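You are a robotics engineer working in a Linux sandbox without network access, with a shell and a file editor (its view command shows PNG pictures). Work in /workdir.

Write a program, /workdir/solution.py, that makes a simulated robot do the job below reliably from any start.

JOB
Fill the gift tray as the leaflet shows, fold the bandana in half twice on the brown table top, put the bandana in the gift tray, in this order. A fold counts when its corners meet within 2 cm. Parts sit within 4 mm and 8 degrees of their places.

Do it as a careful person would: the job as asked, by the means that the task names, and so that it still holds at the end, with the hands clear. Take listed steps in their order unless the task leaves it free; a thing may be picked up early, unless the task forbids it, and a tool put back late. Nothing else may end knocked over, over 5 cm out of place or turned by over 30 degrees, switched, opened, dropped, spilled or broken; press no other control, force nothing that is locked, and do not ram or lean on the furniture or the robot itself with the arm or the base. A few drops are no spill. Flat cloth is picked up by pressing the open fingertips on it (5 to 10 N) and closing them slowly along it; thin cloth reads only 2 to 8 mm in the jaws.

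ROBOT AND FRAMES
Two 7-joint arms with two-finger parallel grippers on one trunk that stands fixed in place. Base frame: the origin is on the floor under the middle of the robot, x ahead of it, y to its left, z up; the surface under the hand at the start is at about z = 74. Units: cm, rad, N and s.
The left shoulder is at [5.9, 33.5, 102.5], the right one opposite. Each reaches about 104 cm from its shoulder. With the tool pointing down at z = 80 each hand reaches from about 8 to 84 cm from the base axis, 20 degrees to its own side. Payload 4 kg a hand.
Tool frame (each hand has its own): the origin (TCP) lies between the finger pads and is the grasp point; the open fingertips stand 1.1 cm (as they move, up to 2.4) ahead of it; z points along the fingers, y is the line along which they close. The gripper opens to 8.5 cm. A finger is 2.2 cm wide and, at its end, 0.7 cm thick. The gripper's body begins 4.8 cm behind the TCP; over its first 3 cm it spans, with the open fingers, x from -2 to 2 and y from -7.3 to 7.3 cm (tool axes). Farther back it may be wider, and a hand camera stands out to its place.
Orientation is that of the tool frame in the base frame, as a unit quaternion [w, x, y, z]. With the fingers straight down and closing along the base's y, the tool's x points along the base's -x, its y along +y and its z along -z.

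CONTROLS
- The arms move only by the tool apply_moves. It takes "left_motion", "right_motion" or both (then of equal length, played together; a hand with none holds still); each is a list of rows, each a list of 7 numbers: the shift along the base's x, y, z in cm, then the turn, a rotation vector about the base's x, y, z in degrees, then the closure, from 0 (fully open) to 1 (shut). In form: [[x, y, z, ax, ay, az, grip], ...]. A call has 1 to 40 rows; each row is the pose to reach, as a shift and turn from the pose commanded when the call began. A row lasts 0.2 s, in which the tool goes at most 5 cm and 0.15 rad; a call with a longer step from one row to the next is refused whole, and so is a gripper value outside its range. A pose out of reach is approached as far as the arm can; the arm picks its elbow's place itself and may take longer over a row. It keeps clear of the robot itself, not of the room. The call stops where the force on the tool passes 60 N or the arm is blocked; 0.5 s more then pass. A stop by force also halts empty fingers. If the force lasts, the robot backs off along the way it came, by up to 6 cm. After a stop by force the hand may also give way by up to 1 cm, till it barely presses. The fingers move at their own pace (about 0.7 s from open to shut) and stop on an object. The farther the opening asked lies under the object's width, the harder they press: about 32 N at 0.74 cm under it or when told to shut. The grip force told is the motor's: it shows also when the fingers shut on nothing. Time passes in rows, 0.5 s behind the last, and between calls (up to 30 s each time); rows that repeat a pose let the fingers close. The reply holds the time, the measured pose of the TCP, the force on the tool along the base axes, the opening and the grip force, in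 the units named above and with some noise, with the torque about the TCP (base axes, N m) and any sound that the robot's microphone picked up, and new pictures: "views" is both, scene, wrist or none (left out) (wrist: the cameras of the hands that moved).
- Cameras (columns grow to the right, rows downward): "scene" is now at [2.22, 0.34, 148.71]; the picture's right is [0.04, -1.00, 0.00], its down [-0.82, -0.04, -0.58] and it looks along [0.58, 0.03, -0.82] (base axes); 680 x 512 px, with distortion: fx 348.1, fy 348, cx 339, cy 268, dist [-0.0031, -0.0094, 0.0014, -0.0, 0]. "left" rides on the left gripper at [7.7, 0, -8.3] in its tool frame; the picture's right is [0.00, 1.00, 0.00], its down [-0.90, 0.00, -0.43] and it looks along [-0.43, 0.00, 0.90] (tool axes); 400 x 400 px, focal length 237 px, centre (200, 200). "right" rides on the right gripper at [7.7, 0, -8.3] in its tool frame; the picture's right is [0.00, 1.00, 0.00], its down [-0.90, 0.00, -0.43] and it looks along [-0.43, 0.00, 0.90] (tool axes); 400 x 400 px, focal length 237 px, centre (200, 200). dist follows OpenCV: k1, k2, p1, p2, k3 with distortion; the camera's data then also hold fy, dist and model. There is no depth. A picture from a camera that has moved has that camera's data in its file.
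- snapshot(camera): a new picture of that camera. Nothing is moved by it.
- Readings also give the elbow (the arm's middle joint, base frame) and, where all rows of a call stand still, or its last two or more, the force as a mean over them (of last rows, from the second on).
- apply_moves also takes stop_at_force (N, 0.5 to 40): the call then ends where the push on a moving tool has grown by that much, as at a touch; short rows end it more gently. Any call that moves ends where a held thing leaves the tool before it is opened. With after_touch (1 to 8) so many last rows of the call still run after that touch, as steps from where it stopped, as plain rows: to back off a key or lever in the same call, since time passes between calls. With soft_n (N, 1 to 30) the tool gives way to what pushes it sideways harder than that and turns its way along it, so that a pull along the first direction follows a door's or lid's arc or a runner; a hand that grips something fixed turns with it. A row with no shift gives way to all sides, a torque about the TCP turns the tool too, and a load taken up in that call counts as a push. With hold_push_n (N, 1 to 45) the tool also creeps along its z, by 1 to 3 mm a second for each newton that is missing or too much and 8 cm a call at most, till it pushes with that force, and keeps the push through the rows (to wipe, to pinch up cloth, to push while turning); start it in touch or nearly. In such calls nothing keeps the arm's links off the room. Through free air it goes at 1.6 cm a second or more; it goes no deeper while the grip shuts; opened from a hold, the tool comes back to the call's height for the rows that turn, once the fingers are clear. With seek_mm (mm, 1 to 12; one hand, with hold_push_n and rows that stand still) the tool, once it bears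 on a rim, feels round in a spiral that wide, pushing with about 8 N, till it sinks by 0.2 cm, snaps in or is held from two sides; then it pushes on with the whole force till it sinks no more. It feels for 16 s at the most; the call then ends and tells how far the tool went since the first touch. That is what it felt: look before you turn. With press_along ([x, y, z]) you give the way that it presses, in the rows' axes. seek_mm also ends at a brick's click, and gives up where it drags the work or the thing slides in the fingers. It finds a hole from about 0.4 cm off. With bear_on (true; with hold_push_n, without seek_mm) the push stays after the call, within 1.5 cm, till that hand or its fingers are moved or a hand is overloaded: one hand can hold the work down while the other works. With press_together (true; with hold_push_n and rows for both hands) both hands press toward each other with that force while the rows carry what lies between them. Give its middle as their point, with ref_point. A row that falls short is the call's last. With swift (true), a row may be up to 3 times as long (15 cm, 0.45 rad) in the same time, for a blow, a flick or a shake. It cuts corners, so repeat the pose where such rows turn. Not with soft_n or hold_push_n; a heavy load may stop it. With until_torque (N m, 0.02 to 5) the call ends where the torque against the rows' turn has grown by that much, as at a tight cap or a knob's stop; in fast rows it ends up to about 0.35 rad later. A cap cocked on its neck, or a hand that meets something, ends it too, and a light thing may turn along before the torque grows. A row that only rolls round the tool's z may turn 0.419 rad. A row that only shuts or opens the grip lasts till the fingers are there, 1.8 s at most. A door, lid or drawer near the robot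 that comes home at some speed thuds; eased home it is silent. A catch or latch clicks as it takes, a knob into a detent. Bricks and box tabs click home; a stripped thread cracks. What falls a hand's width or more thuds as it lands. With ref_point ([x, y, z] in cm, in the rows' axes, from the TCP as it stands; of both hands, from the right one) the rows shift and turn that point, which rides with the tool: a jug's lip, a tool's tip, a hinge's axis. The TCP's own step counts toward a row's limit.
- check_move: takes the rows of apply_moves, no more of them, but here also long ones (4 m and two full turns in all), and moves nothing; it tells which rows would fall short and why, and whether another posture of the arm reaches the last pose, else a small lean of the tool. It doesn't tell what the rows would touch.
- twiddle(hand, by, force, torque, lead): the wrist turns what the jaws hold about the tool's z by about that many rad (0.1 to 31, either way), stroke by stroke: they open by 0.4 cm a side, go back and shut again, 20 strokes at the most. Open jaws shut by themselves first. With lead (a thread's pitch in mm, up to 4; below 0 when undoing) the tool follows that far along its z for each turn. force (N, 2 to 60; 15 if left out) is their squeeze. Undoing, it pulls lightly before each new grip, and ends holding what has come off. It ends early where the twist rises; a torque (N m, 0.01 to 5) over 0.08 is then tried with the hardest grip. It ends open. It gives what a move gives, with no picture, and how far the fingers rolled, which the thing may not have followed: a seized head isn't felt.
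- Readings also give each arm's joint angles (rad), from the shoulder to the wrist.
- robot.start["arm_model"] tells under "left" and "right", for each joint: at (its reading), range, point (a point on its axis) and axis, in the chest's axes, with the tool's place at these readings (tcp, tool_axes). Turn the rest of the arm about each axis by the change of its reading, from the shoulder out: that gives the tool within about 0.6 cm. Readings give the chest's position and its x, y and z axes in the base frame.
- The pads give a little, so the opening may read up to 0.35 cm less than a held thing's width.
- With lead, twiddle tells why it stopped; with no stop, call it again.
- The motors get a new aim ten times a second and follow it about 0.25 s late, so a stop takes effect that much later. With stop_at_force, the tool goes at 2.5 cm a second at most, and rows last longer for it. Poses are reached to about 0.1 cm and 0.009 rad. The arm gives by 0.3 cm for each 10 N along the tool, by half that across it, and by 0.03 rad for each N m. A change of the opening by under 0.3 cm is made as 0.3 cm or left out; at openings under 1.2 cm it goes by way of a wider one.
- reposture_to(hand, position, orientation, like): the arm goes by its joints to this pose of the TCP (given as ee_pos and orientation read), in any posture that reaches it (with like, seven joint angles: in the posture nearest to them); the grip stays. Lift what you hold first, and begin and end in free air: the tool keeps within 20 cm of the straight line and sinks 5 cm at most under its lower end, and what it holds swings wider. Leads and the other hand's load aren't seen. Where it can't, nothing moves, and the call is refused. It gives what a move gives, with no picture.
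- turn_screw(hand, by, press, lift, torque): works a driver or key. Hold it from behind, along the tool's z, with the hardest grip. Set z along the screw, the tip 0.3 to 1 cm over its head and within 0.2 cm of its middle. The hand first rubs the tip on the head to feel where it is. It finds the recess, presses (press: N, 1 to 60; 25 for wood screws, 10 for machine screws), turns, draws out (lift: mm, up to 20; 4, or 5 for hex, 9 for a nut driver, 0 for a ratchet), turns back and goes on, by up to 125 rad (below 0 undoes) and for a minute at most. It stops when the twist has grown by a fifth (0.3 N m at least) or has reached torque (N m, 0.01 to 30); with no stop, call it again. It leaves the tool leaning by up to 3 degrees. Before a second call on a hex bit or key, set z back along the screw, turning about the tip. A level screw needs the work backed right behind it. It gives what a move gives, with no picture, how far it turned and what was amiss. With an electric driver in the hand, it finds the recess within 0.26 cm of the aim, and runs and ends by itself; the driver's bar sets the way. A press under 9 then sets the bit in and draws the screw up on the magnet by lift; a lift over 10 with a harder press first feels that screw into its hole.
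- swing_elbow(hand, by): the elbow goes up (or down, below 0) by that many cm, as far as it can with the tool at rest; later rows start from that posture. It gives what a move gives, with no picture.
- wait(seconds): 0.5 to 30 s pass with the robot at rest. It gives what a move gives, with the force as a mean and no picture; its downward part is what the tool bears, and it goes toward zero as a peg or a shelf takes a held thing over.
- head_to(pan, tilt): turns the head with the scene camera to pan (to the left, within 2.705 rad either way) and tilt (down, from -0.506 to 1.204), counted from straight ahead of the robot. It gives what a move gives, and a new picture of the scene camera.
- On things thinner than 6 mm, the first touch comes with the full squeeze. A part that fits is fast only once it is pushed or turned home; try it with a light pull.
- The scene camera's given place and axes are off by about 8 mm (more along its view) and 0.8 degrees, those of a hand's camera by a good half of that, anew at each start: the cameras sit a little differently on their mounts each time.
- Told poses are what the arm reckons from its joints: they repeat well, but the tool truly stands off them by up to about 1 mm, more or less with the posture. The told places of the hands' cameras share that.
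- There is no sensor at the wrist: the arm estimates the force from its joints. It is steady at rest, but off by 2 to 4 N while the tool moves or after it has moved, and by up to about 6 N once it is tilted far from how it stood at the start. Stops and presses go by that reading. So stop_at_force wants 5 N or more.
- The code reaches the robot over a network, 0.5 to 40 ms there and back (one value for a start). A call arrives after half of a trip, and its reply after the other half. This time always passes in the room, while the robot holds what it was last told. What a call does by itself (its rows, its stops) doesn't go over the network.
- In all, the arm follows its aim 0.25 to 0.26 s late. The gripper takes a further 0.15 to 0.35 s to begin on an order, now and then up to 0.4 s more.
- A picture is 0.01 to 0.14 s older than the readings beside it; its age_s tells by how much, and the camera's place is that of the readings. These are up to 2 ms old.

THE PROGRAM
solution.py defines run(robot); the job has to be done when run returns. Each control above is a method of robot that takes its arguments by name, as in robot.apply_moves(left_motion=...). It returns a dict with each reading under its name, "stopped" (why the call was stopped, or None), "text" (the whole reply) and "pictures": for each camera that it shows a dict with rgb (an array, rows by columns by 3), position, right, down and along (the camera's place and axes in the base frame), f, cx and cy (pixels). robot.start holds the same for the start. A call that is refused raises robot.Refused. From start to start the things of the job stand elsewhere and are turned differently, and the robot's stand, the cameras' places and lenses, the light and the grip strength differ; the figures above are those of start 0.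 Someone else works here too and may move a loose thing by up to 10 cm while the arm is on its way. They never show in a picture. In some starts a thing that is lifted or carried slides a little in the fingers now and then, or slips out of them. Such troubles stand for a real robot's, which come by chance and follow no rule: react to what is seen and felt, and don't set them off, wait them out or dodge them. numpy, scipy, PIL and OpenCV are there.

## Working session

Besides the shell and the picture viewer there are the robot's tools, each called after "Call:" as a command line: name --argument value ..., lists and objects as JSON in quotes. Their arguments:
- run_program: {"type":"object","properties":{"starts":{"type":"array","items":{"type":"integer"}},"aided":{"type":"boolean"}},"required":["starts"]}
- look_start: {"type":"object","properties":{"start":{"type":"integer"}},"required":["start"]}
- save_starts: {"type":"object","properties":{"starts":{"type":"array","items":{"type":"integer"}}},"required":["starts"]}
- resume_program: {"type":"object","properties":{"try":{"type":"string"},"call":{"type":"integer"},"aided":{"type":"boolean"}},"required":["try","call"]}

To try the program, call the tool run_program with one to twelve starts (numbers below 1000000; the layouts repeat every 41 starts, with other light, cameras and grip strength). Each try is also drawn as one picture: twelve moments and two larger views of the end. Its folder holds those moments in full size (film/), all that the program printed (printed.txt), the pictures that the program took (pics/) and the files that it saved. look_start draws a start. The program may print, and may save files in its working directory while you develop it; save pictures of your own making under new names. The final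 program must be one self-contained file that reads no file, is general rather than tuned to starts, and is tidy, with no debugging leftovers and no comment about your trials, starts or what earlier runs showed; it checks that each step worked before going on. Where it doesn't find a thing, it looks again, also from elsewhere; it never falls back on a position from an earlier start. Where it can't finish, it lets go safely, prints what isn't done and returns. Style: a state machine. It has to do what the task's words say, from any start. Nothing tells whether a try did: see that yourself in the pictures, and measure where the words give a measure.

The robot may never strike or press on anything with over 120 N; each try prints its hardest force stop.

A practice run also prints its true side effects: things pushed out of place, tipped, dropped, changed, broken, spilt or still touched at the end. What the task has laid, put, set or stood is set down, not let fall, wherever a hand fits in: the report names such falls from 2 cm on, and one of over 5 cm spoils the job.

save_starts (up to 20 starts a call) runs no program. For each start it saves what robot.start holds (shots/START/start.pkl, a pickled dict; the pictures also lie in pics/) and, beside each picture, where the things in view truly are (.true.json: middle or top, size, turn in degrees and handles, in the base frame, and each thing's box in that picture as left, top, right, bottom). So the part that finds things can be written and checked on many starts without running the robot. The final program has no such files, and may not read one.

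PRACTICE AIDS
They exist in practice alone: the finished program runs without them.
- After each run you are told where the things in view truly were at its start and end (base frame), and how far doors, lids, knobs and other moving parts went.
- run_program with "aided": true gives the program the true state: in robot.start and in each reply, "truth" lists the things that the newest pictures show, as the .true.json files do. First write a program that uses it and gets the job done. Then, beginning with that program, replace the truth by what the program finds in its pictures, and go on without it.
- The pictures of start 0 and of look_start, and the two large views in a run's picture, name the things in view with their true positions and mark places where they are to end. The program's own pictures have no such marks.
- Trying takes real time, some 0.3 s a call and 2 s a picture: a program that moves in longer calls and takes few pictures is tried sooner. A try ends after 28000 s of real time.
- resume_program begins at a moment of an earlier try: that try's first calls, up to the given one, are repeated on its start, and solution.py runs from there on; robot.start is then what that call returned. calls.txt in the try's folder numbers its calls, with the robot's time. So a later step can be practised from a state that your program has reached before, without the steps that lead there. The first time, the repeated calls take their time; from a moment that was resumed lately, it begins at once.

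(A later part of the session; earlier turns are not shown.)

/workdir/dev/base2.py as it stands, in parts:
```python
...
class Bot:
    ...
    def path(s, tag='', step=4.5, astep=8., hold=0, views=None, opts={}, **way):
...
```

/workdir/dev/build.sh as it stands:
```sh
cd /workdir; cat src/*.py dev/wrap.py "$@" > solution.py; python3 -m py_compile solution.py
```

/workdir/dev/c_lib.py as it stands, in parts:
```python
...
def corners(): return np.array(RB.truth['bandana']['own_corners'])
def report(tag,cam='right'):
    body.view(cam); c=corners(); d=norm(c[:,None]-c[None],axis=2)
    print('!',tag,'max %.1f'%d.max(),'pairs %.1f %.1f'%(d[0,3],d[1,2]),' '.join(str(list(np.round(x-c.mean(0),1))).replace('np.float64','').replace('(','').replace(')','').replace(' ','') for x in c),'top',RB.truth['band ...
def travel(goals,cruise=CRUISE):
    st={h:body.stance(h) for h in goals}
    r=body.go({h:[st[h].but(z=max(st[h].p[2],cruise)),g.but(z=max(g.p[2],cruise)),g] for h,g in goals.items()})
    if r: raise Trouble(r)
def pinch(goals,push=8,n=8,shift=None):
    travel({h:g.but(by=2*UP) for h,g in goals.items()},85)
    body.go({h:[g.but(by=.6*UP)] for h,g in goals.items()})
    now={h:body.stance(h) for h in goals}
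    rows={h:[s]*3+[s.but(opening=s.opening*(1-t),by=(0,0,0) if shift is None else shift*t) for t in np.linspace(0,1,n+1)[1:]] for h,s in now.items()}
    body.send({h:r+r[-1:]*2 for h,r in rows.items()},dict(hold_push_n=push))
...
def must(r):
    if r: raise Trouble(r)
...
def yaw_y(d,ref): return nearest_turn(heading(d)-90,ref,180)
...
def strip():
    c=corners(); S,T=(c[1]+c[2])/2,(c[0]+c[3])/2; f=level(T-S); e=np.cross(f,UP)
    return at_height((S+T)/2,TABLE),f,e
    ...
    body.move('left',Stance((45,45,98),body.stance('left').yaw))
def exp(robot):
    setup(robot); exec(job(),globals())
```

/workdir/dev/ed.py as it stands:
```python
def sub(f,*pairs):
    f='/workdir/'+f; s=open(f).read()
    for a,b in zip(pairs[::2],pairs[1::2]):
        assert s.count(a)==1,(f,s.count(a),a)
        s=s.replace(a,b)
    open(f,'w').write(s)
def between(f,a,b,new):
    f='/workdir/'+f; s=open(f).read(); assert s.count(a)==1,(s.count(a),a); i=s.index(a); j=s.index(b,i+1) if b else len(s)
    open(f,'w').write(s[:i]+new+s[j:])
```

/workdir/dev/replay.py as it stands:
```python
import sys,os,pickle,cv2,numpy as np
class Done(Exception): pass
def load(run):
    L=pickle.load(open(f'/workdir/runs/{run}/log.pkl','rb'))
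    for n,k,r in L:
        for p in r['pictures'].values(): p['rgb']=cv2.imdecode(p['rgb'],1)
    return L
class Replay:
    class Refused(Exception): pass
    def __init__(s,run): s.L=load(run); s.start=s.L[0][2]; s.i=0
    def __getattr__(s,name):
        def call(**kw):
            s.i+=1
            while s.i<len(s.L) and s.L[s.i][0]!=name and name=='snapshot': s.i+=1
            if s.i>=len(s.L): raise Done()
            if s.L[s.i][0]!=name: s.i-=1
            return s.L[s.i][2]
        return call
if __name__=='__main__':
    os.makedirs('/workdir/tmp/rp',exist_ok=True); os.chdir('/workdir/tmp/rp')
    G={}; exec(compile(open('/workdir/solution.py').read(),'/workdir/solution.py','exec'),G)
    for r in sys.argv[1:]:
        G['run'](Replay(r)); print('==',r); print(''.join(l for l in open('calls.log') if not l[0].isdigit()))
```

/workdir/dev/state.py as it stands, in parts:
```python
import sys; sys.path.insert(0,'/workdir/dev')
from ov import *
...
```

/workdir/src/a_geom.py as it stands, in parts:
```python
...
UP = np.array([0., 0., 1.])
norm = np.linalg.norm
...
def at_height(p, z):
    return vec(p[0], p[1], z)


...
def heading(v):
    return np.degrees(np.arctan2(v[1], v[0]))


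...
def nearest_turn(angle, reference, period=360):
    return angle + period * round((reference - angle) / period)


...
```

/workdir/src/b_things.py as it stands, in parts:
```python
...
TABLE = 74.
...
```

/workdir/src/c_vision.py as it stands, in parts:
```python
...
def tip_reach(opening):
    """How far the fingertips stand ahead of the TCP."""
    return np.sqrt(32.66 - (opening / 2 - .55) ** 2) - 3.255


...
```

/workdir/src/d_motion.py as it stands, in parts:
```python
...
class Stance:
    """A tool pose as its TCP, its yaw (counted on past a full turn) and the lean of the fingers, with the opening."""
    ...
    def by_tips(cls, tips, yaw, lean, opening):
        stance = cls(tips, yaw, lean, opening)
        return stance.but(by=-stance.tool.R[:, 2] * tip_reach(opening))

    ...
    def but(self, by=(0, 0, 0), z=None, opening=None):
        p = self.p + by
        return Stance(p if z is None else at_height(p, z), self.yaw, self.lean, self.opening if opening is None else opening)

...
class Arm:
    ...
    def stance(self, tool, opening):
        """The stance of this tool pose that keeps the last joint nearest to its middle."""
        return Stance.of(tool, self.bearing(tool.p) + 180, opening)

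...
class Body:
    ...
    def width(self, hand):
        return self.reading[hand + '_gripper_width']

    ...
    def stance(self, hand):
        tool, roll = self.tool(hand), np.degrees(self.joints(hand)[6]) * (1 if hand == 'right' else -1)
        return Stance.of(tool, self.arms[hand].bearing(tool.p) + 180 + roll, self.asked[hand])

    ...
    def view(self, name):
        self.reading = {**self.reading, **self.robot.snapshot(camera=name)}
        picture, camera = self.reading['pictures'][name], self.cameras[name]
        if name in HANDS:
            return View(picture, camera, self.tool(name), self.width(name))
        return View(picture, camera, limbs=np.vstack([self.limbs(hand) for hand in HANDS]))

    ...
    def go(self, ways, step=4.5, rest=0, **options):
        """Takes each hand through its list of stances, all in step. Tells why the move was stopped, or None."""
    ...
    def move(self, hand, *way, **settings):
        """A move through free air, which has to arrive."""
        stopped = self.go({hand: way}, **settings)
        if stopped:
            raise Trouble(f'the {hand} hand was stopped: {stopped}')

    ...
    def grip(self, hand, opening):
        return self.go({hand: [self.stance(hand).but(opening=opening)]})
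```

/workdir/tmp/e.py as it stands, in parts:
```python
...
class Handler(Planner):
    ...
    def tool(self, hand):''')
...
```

View /workdir/tmp/m.png

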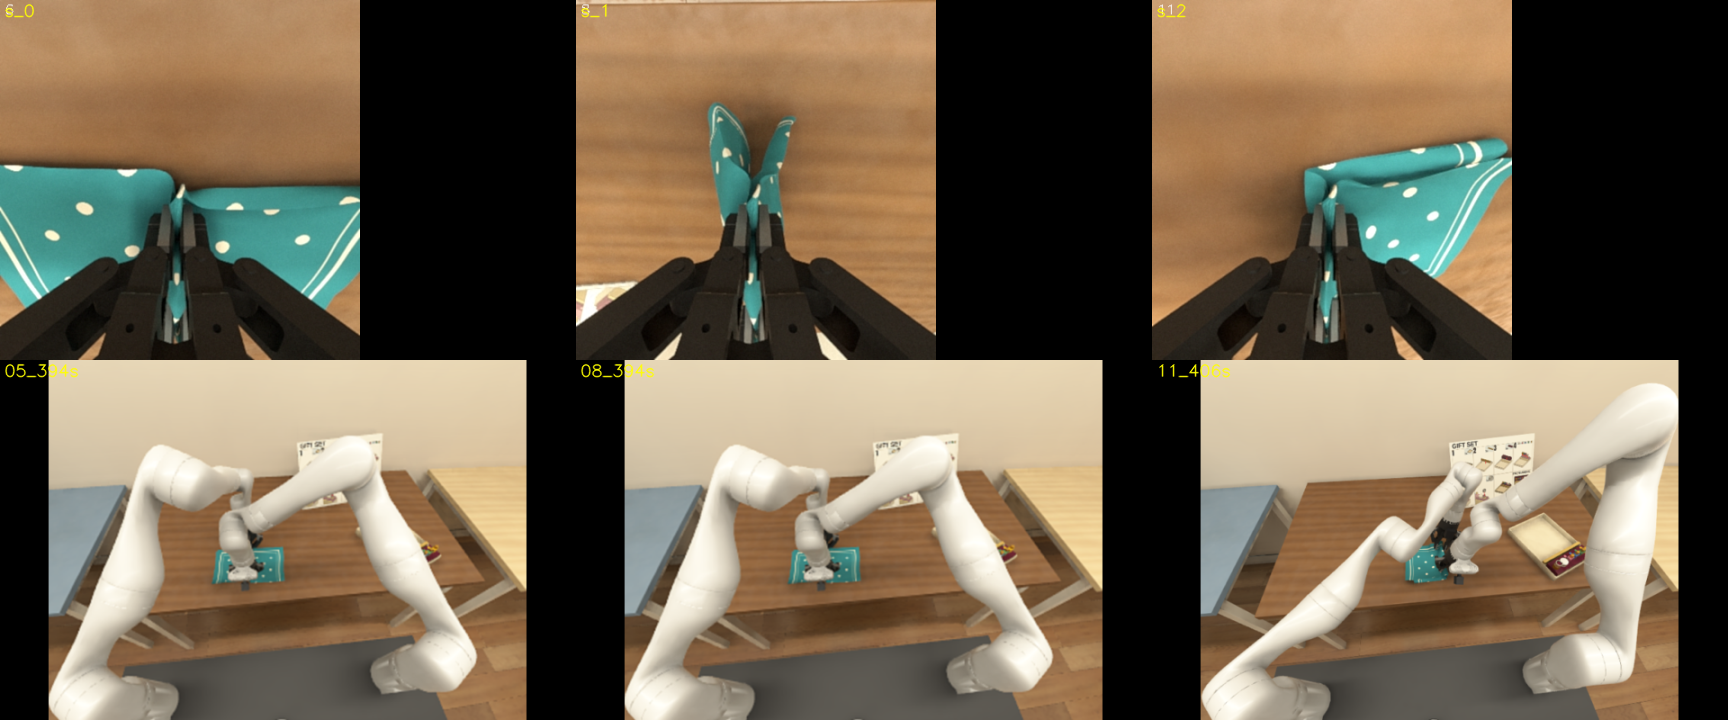

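```bash
cd /workdir && python3 - <<'E'
import sys; sys.path.insert(0,'dev')
from ed import *
sub('dev/c_lib.py','def exp(','''def edge(end,roll=3,w0=3.5,out=.4,follow=1,a=1.5,push=8,n=6,H=4):
    c=corners(); m,f,e=strip(); f=f*end; pair=c[[1,2]] if end>0 else c[[0,3]]
    p=pair[np.argmin(pair@f)]; p=at_height(p+e*((pair@e).min()-p@e-a)+f*(w0/2-out),TABLE+.2)
    Y=yaw_y(f,180); s=Stance.by_tips(p,Y,f*roll,w0)
    pinch(dict(right=s),push,n,shift=f*follow*w0/2); body.view('right'); w=body.width('right')
    t=body.stance('right'); body.move('right',t.but(by=H*UP+f*1.5),step=1.5,rest=1); body.view('right')
    c=corners(); pair=c[[1,2]] if end>0 else c[[0,3]]; tp=body.tool('right')((0,0,tip_reach(0)))
    print('!',(roll,w0,out,follow),w,body.width('right'),*[np.round([(x-tp)@e,(x-tp)@f,x[2]-tp[2]],1) for x in pair])
    body.move('right',t.but(by=.8*UP-f*w0*(1+follow)/2),step=1.5); body.grip('right',3); body.move('right',body.stance('right').but(by=6*UP)); body.view('right')
def exp(''')
E
sh dev/build.sh dev/c_lib.py; printf 'state(3);edge(1);edge(-1,follow=-1);edge(1,roll=6);edge(-1,roll=0,w0=5,out=-1,follow=0);edge(1,roll=1.5,w0=5,follow=0)\n' > tmp/queue.txt
```

```text
(no output)
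```

Call:
resume_program --try "019_start3" --call 209 --aided true

```text
start 3: the program ran to its end; ended at 386 s after 11 calls; force stops 0; side effects: none; picture: runs/023_start3/film.png
truly, at the start (base frame, cm): gift tray middle [53.8, -55.0, 75.5], turned 113.0 degrees; divider bar middle [66.0, -17.8, 75.8], turned -89.0 degrees; velvet insert middle [73.2, -14.7, 77.3], turned 86.0 degrees; yellow miniature middle [43.3, -34.6, 76.5], turned -137.0 degrees; green miniature middle [50.1, -20.1, 76.5], turned -103.0 degrees; blue miniature middle [50.8, -27.3, 76.5], turned -113.0 degrees; pink miniature middle [54.1, -16.8, 76.5], turned 137.0 degrees; hand cream pot middle [56.7, -23.3, 75.6], turned 67.0 degrees; gold scarf ring middle [56.0, -31.5, 74.7], turned -102.0 degrees; silver scarf ring middle [60.9, -17.7, 74.7], turned 17.0 degrees; bandana middle [53.4, 17.0, 74.2], its own corners [[33.7, 28.6, 74.2], [41.2, -2.3, 74.1], [73.1, 4.5, 74.3], [65.8, 36.7, 74.1]], 94% lying open; brown table top top [70.5, -13.0, 74.0], turned -90.0 degrees; gift tray top [57.3, -53.5, 74.4], turned 113.0 degrees
truly, at the end (base frame, cm): gift tray middle [53.5, -55.5, 75.5], turned 113.0 degrees; divider bar middle [47.3, -58.1, 76.2], turned -67.0 degrees; velvet insert middle [43.5, -59.6, 77.7], turned 113.0 degrees; yellow miniature middle [46.6, -67.2, 79.1], turned 113.0 degrees; green miniature middle [45.4, -64.3, 79.1], turned 112.0 degrees; blue miniature middle [44.3, -61.5, 79.1], turned 113.0 degrees; pink miniature middle [43.1, -58.5, 79.1], turned 113.0 degrees; hand cream pot middle [41.6, -55.2, 78.2], turned 121.0 degrees; gold scarf ring middle [40.3, -51.9, 78.9], turned -102.0 degrees; silver scarf ring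 middle [40.3, -52.0, 80.4], turned 15.0 degrees; bandana middle [50.2, 5.5, 74.2], its own corners [[57.9, 22.5, 74.1], [57.8, -10.6, 74.2], [57.0, -11.5, 75.7], [59.2, 21.3, 74.1]], 50% lying open; gift tray top [57.0, -54.0, 74.4], turned 113.0 degrees
<run_path>.Trouble: the arm fell short
! job state(3);edge(1);edge(-1,follow=-1);edge(1,roll=6);edge(-1,roll=0,w0=5,out=-1,follow=0);edge(1,roll=1.5,w0=5,follow=0)
! (3, 3.5, 0.4, 1) 0.23 0.23 [ 1.7 -3.5 -3.5] [ 1.2 -0.2  2.3]
```

```bash
cd /workdir; cat > dev/snaps.py <<'E'
import sys,os; sys.path.insert(0,'/workdir/dev')
from replay import *
run=sys.argv[1]; L=load(run); cols=int(sys.argv[2]); sc=float(sys.argv[3]); ims=[]
a,b=(int(x) for x in sys.argv[4].split(':')) if len(sys.argv)>4 else (0,9999)
for i,(n,k,r) in enumerate(L):
    if n=='snapshot' and a<=i<b:
        for p in r['pictures'].values():
            im=cv2.resize(p['rgb'][:,:,::-1],(int(400*sc),int(400*sc)),interpolation=cv2.INTER_AREA if sc<1 else cv2.INTER_CUBIC); cv2.putText(im,str(i),(5,15),0,.5,(255,255,255),1); ims.append(im)
while len(ims)%cols: ims.append(ims[0]*0)
cv2.imwrite('/workdir/tmp/m.png',np.vstack([np.hstack(ims[i:i+cols]) for i in range(0,len(ims),cols)]))
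E
python3 dev/snaps.py 023_start3 6 0.75
```

```text
(no output)
```

View /workdir/tmp/m.png

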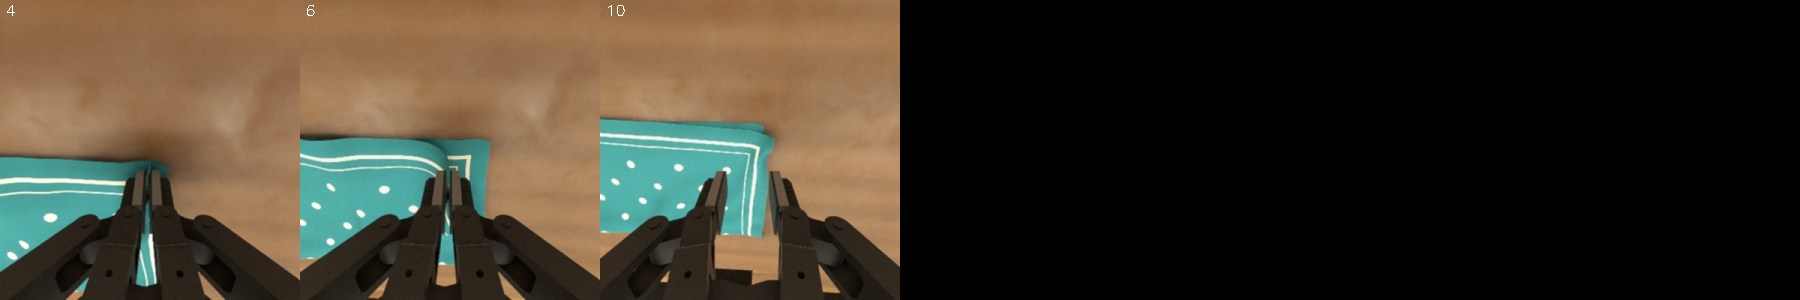

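```bash
cd /workdir && grep '^[0-9]' runs/023_start3/calls.log | cut -c1-150 | sed -n 2,6p; printf 'state(3);edge(1,roll=7);edge(1,follow=-1);edge(1,roll=0,w0=5,out=-1,follow=0);edge(1,roll=4,w0=6,follow=0)\n' > tmp/queue.txt
```

```text
2 apply t375.3 r8  r[1] [55.54 -7.78 77.12] F[-1.6, 0.9, 1.0] w3.56 g0.0 q[-0.2  0.8 -0.5] 
3 apply t378.0 r16 hold_push_n=8 r[11] [55.71 -6.02 76.61] F[-1.7, -2.3, 8.3] w0.23 g9.0 q[-0.2  0.8 -0.6] 
4 snaps t0.0 r17 camera=right 
5 apply t379.4 r22  r[4] [55.57 -4.43 80.16] F[-0.3, 0.7, 1.1] w0.23 g8.9 q[-0.2  0.9 -0.6] 
6 snaps t0.0 r23 camera=right 
```

Call:
resume_program --try "019_start3" --call 209 --aided true

```text
start 3: the program ran to its end; ended at 418 s after 40 calls; force stops 0; side effects: none; picture: runs/024_start3/film.png
truly, at the start (base frame, cm): gift tray middle [53.8, -55.0, 75.5], turned 113.0 degrees; divider bar middle [66.0, -17.8, 75.8], turned -89.0 degrees; velvet insert middle [73.2, -14.7, 77.3], turned 86.0 degrees; yellow miniature middle [43.3, -34.6, 76.5], turned -137.0 degrees; green miniature middle [50.1, -20.1, 76.5], turned -103.0 degrees; blue miniature middle [50.8, -27.3, 76.5], turned -113.0 degrees; pink miniature middle [54.1, -16.8, 76.5], turned 137.0 degrees; hand cream pot middle [56.7, -23.3, 75.6], turned 67.0 degrees; gold scarf ring middle [56.0, -31.5, 74.7], turned -102.0 degrees; silver scarf ring middle [60.9, -17.7, 74.7], turned 17.0 degrees; bandana middle [53.4, 17.0, 74.2], its own corners [[33.7, 28.6, 74.2], [41.2, -2.3, 74.1], [73.1, 4.5, 74.3], [65.8, 36.7, 74.1]], 94% lying open; brown table top top [70.5, -13.0, 74.0], turned -90.0 degrees; gift tray top [57.3, -53.5, 74.4], turned 113.0 degrees
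truly, at the end (base frame, cm): gift tray middle [53.5, -55.5, 75.5], turned 113.0 degrees; divider bar middle [47.3, -58.1, 76.2], turned -67.0 degrees; velvet insert middle [43.5, -59.6, 77.7], turned 113.0 degrees; hand cream pot middle [41.6, -55.2, 78.2], turned 121.0 degrees; gold scarf ring middle [40.3, -51.9, 78.9], turned -102.0 degrees; silver scarf ring middle [40.3, -52.0, 80.4], turned 15.0 degrees; bandana middle [52.1, -2.5, 74.3], its own corners [[61.0, 14.1, 74.1], [58.5, -16.9, 74.1], [57.6, -18.1, 74.5], [63.2, 11.2, 74.1]], 49% lying open; gift tray top [57.0, -54.0, 74.4], turned 113.0 degrees; leaflet middle [91.6, -37.5, 87.3], turned -82.0 degrees
ok
! job state(3);edge(1,roll=7);edge(1,follow=-1);edge(1,roll=0,w0=5,out=-1,follow=0);edge(1,roll=4,w0=6,follow=0)
! (7, 3.5, 0.4, 1) 0.21 0.21 [ 1.8 -2.9 -3.7] [ 1.6 -0.1  0.4]
! (3, 3.5, 0.4, -1) 0.39 0.29 [ 1.4 -0.2  0.5] [ 0.7 -0.2  1.3]
! (0, 5, -1, 0) 0.36 0.36 [ 2.1 -0.4 -1.3] [ 1.8 -0.2 -0.3]
! (4, 6, 0.4, 0) 0.81 0.57 [ 1.8 -0.1  0.4] [ 1.5 -0.3  0.5]
```

```bash
cd /workdir; python3 dev/snaps.py 024_start3 6 0.75
```

```text
(no output)
```

View /workdir/tmp/m.png

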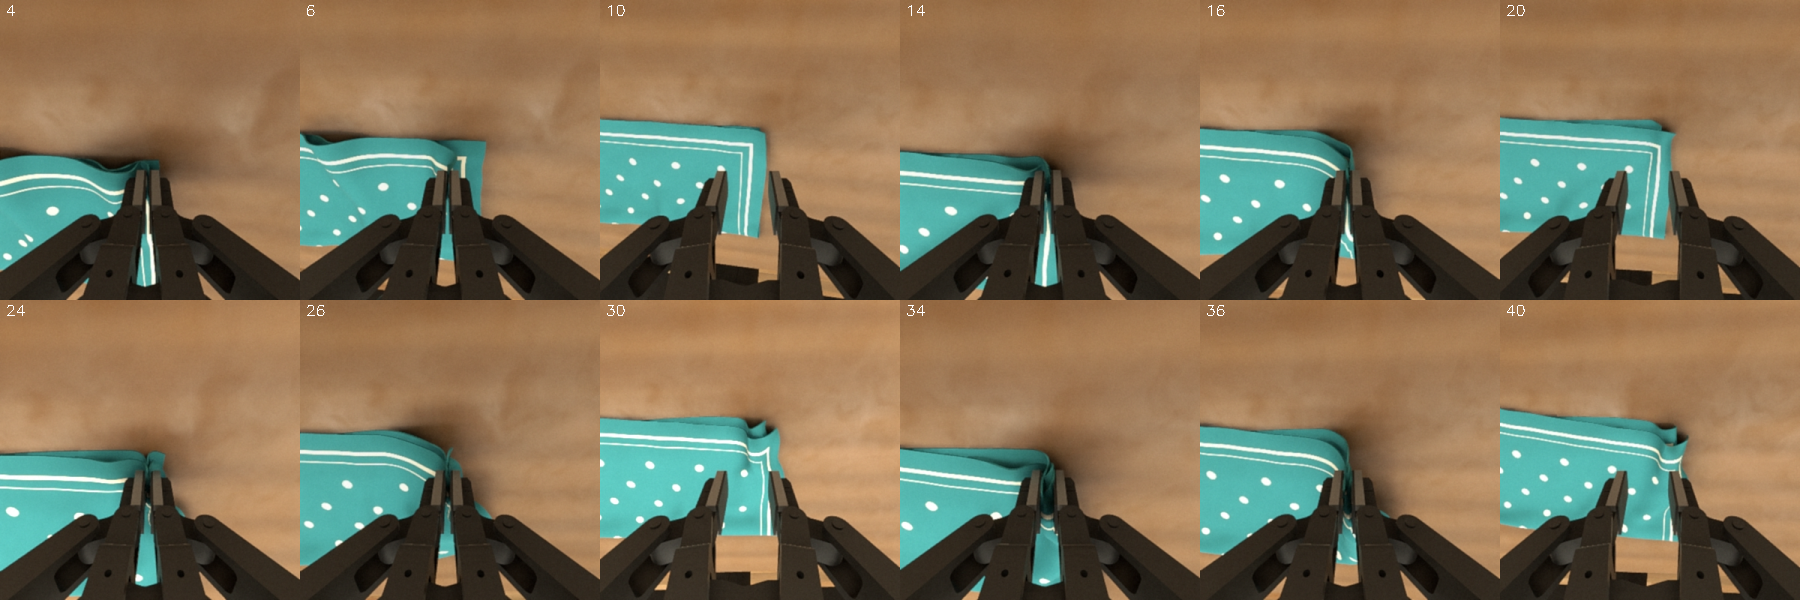

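```bash
cd /workdir && python3 - <<'E'
import sys; sys.path.insert(0,'dev')
from ed import *
sub('dev/c_lib.py','def exp(','''def fold2c(w0=3.5,out=.4,roll=3,a=1.5,b=13,sp=(0,20),H=10,tilt=20,zend=1.0,follow=-1,wipe=3,over=0):
    c=corners(); m,f,e=strip(); f=-f; pair=c[[0,3]]; p=pair[np.argmin(pair@f)]; p=at_height(p+e*((pair@e).min()-p@e)+f*(w0/2-out),TABLE+.2)
    Y=dict(left=yaw_y(f,180),right=yaw_y(f,360)); P=dict(left=p-e*a,right=p-e*b); LN=dict(left=e*sp[0],right=e*sp[1])
    body.move('right',Stance(at_height(P['right']+f*16-e*3,92),Y['right']))
    pinch({h:Stance.by_tips(P[h]+UP*1.1*np.sin(np.radians(norm(LN[h]))),Y[h],LN[h]+f*roll,w0) for h in P},8,6,shift=f*follow*w0/2); report('pinch')
    c=corners(); T=c[[1,2]].mean(0); S={h:body.tool(h)((0,0,tip_reach(0))) for h in P}; D=f*((T-S['left'])@f-(w0-out)+over)+e*((T-S['left'])@e-a)
    def arc(h,t): return Stance.by_tips(S[h]+D*(1-np.cos(np.pi*t))/2+UP*(H*np.sin(np.pi*t)+zend*t),Y[h],LN[h]-f*tilt*t,0)
    must(body.go({h:[arc(h,t) for t in np.linspace(.05,.5,10)] for h in P},step=2)); report('top')
    must(body.go({h:[arc(h,t) for t in np.linspace(.55,1,10)] for h in P},step=2)); report('laid')
    must(body.go({h:[body.stance(h).but(opening=2.5)] for h in P})); report('open')
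    must(body.go({h:[body.stance(h).but(by=f*wipe+UP*.5),body.stance(h).but(by=f*wipe+5*UP),body.stance(h).but(by=-f*3+10*UP)] for h in P},step=1)); report('fold2')
    body.move('left',Stance((45,45,98),body.stance('left').yaw))
    body.move('right',Stance(at_height(corners().mean(0)+(-2,4,0),90),body.stance('right').yaw)); body.view('right')
def exp(''')
E
sh dev/build.sh dev/c_lib.py; printf 'state(3);fold2c()\n' > tmp/queue.txt
```

```text
(no output)
```

Call:
resume_program --try "019_start3" --call 209 --aided true

```text
start 3: the program ran to its end; ended at 387 s after 7 calls; force stops 0; side effects: bandana is still touched; picture: runs/025_start3/film.png
truly, at the start (base frame, cm): gift tray middle [53.8, -55.0, 75.5], turned 113.0 degrees; divider bar middle [66.0, -17.8, 75.8], turned -89.0 degrees; velvet insert middle [73.2, -14.7, 77.3], turned 86.0 degrees; yellow miniature middle [43.3, -34.6, 76.5], turned -137.0 degrees; green miniature middle [50.1, -20.1, 76.5], turned -103.0 degrees; blue miniature middle [50.8, -27.3, 76.5], turned -113.0 degrees; pink miniature middle [54.1, -16.8, 76.5], turned 137.0 degrees; hand cream pot middle [56.7, -23.3, 75.6], turned 67.0 degrees; gold scarf ring middle [56.0, -31.5, 74.7], turned -102.0 degrees; silver scarf ring middle [60.9, -17.7, 74.7], turned 17.0 degrees; bandana middle [53.4, 17.0, 74.2], its own corners [[33.7, 28.6, 74.2], [41.2, -2.3, 74.1], [73.1, 4.5, 74.3], [65.8, 36.7, 74.1]], 94% lying open; brown table top top [70.5, -13.0, 74.0], turned -90.0 degrees; gift tray top [57.3, -53.5, 74.4], turned 113.0 degrees
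truly, at the end (base frame, cm): gift tray middle [53.5, -55.5, 75.5], turned 113.0 degrees; divider bar middle [47.3, -58.1, 76.2], turned -67.0 degrees; velvet insert middle [43.5, -59.6, 77.7], turned 113.0 degrees; yellow miniature middle [46.6, -67.2, 79.1], turned 113.0 degrees; green miniature middle [45.4, -64.3, 79.1], turned 112.0 degrees; blue miniature middle [44.3, -61.5, 79.1], turned 113.0 degrees; pink miniature middle [43.1, -58.5, 79.1], turned 113.0 degrees; hand cream pot middle [41.6, -55.2, 78.2], turned 121.0 degrees; gold scarf ring middle [40.3, -51.9, 78.9], turned -102.0 degrees; silver scarf ring middle [40.3, -52.0, 80.4], turned 15.0 degrees; bandana middle [48.9, 9.9, 74.3], its own corners [[57.3, 26.3, 74.1], [55.9, -7.0, 74.2], [55.9, -7.3, 74.5], [57.0, 26.2, 74.4]], 49% lying open; gift tray top [57.0, -54.0, 74.4], turned 113.0 degrees
<run_path>.Trouble: stopped in row 3 (left hand): the held thing left the tool; the commanded pose is now the measured one
! job state(3);fold2c()
! pinch max 33.2 pairs 0.8 0.4 [0.4,16.7,-0.2] [-0.7,-16.2,-0.0] [-0.6,-16.5,0.3] [0.8,16.0,-0.0] top 75.5 w 0.0 0.68
```

```bash
cd /workdir; python3 dev/snaps.py 025_start3 6 0.8; grep '^[0-9]' runs/025_start3/calls.log | grep apply | cut -c1-230
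```

```text
1 apply t374.7 r7  r[20] [44.14  3.2  91.94] F[-0.4, -0.2, 0.1] w8.53 g0.1 q[-0.5  1.1  0.2] 
2 apply t378.9 r12  r[14] [40.92  7.63 92.11] F[-0.4, -0.6, -0.2] w8.53 g0.0 q[-0.9  1.3  1.8] 
3 apply t382.6 r17  l[15] [55.43 23.71 78.54] F[-1.3, -0.2, -0.8] w3.51 g0.0 q[0.3 0.8 0.2] r[15] [43.23 23.72 78.73] F[-1.2, 1.6, 0.9] w3.56 g0.0 q[-0.6  1.2  1.5] 
4 apply t383.4 r19  l[1] [55.52 23.66 77.17] F[-0.2, -0.5, 1.9] w3.51 g0.0 q[0.3 0.7 0.2] r[1] [43.27 23.82 77.37] F[-1.9, 1.4, 0.5] w3.56 g0.0 q[-0.6  1.2  1.5] 
5 apply t386.2 r33 hold_push_n=8 l[11] [55.64 25.11 76.54] F[-0.1, -1.4, 8.1] w0.0 g30.1 q[0.3 0.7 0.2] r[11] [43.77 25.49 76.81] F[-2.0, -2.4, 7.7] w0.68 g32.5 q[-0.6  1.2  1.5] 
7 apply t387.5 r41  l[15] [55.47 23.85 80.06] F[-1.4, 0.3, 0.8] w0.0 g30.7 q[0.4 0.8 0.1] r[15] [43.67 24.01 80.15] F[-2.4, 2.0, 0.3] w0.21 g14.1 q[-0.6  1.1  1.5] stopped in row 3 (left hand): the held thing left the tool; the co
```

View /workdir/tmp/m.png

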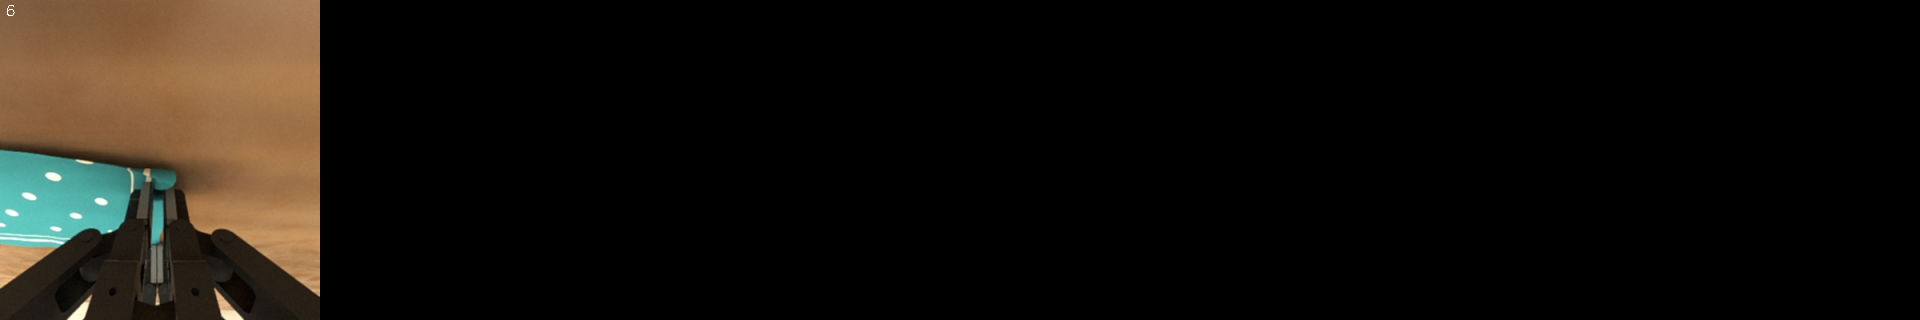

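```bash
cd /workdir && python3 - <<'E'
import sys; sys.path.insert(0,'dev')
from ed import *
sub('dev/c_lib.py','def exp(','''def sideview(p,d,dist=10,lean=45):
    s=Stance(p,0,d*lean); s=Stance(p,nearest_turn(heading(-d),body.stance('right').yaw),d*lean); travel(dict(right=s.but(by=-s.tool.R[:,2]*dist)),85); return body.view('right')
def iron():
    m,f,e=strip(); end=m-f*16.5-e*15.3
    sideview(end,f,7)
    for k in range(4):
        s=Stance.by_tips(end+f*(1+2*k)+UP*.2,90,(0,0),0)
        body.move('right',s.but(by=3*UP)); body.go(dict(right=[s.but(by=-.6*UP)]),step=1,rest=3); print('!',body.reading['right_force']); body.move('right',s.but(by=3*UP))
    sideview(end,f,7); RB.wait(seconds=3); body.view('right')
def exp(''')
E
sh dev/build.sh dev/c_lib.py; printf 'state(3);iron()\n' > tmp/queue.txt
```

```text
(no output)
```

Call:
resume_program --try "019_start3" --call 209 --aided true

```text
start 3: the program ran to its end; ended at 407 s after 21 calls; force stops 0; side effects: none; picture: runs/026_start3/film.png
truly, at the start (base frame, cm): gift tray middle [53.8, -55.0, 75.5], turned 113.0 degrees; divider bar middle [66.0, -17.8, 75.8], turned -89.0 degrees; velvet insert middle [73.2, -14.7, 77.3], turned 86.0 degrees; yellow miniature middle [43.3, -34.6, 76.5], turned -137.0 degrees; green miniature middle [50.1, -20.1, 76.5], turned -103.0 degrees; blue miniature middle [50.8, -27.3, 76.5], turned -113.0 degrees; pink miniature middle [54.1, -16.8, 76.5], turned 137.0 degrees; hand cream pot middle [56.7, -23.3, 75.6], turned 67.0 degrees; gold scarf ring middle [56.0, -31.5, 74.7], turned -102.0 degrees; silver scarf ring middle [60.9, -17.7, 74.7], turned 17.0 degrees; bandana middle [53.4, 17.0, 74.2], its own corners [[33.7, 28.6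, 74.2], [41.2, -2.3, 74.1], [73.1, 4.5, 74.3], [65.8, 36.7, 74.1]], 94% lying open; brown table top top [70.5, -13.0, 74.0], turned -90.0 degrees; gift tray top [57.3, -53.5, 74.4], turned 113.0 degrees
truly, at the end (base frame, cm): gift tray middle [53.5, -55.5, 75.5], turned 113.0 degrees; divider bar middle [47.3, -58.1, 76.2], turned -67.0 degrees; velvet insert middle [43.5, -59.6, 77.7], turned 113.0 degrees; yellow miniature middle [46.6, -67.2, 79.1], turned 113.0 degrees; green miniature middle [45.4, -64.3, 79.1], turned 112.0 degrees; blue miniature middle [44.3, -61.5, 79.1], turned 113.0 degrees; pink miniature middle [43.1, -58.5, 79.1], turned 113.0 degrees; hand cream pot middle [41.6, -55.2, 78.2], turned 121.0 degrees; gold scarf ring middle [40.3, -51.9, 78.9], turned -102.0 degrees; silver scarf ring middle [40.3, -52.0, 80.4], turned 15.0 degrees; bandana middle [49.4, 8.1, 74.3], its own corners [[57.0, 24.9, 74.1], [57.1, -8.4, 74.2], [57.2, -9.0, 74.5], [57.5, 24.5, 74.3]], 50% lying open; brown table top top [70.5, -13.0, 74.0], turned -90.0 degrees
ok
! job state(3);iron()
! [-3.3, -1.7, 15.2]
! [-2.5, 0.0, 10.6]
! [-1.8, -0.4, 14.6]
! [-2.4, -1.0, 11.8]
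```

```bash
cd /workdir; python3 dev/snaps.py 026_start3 3 1.4
```

```text
(no output)
```

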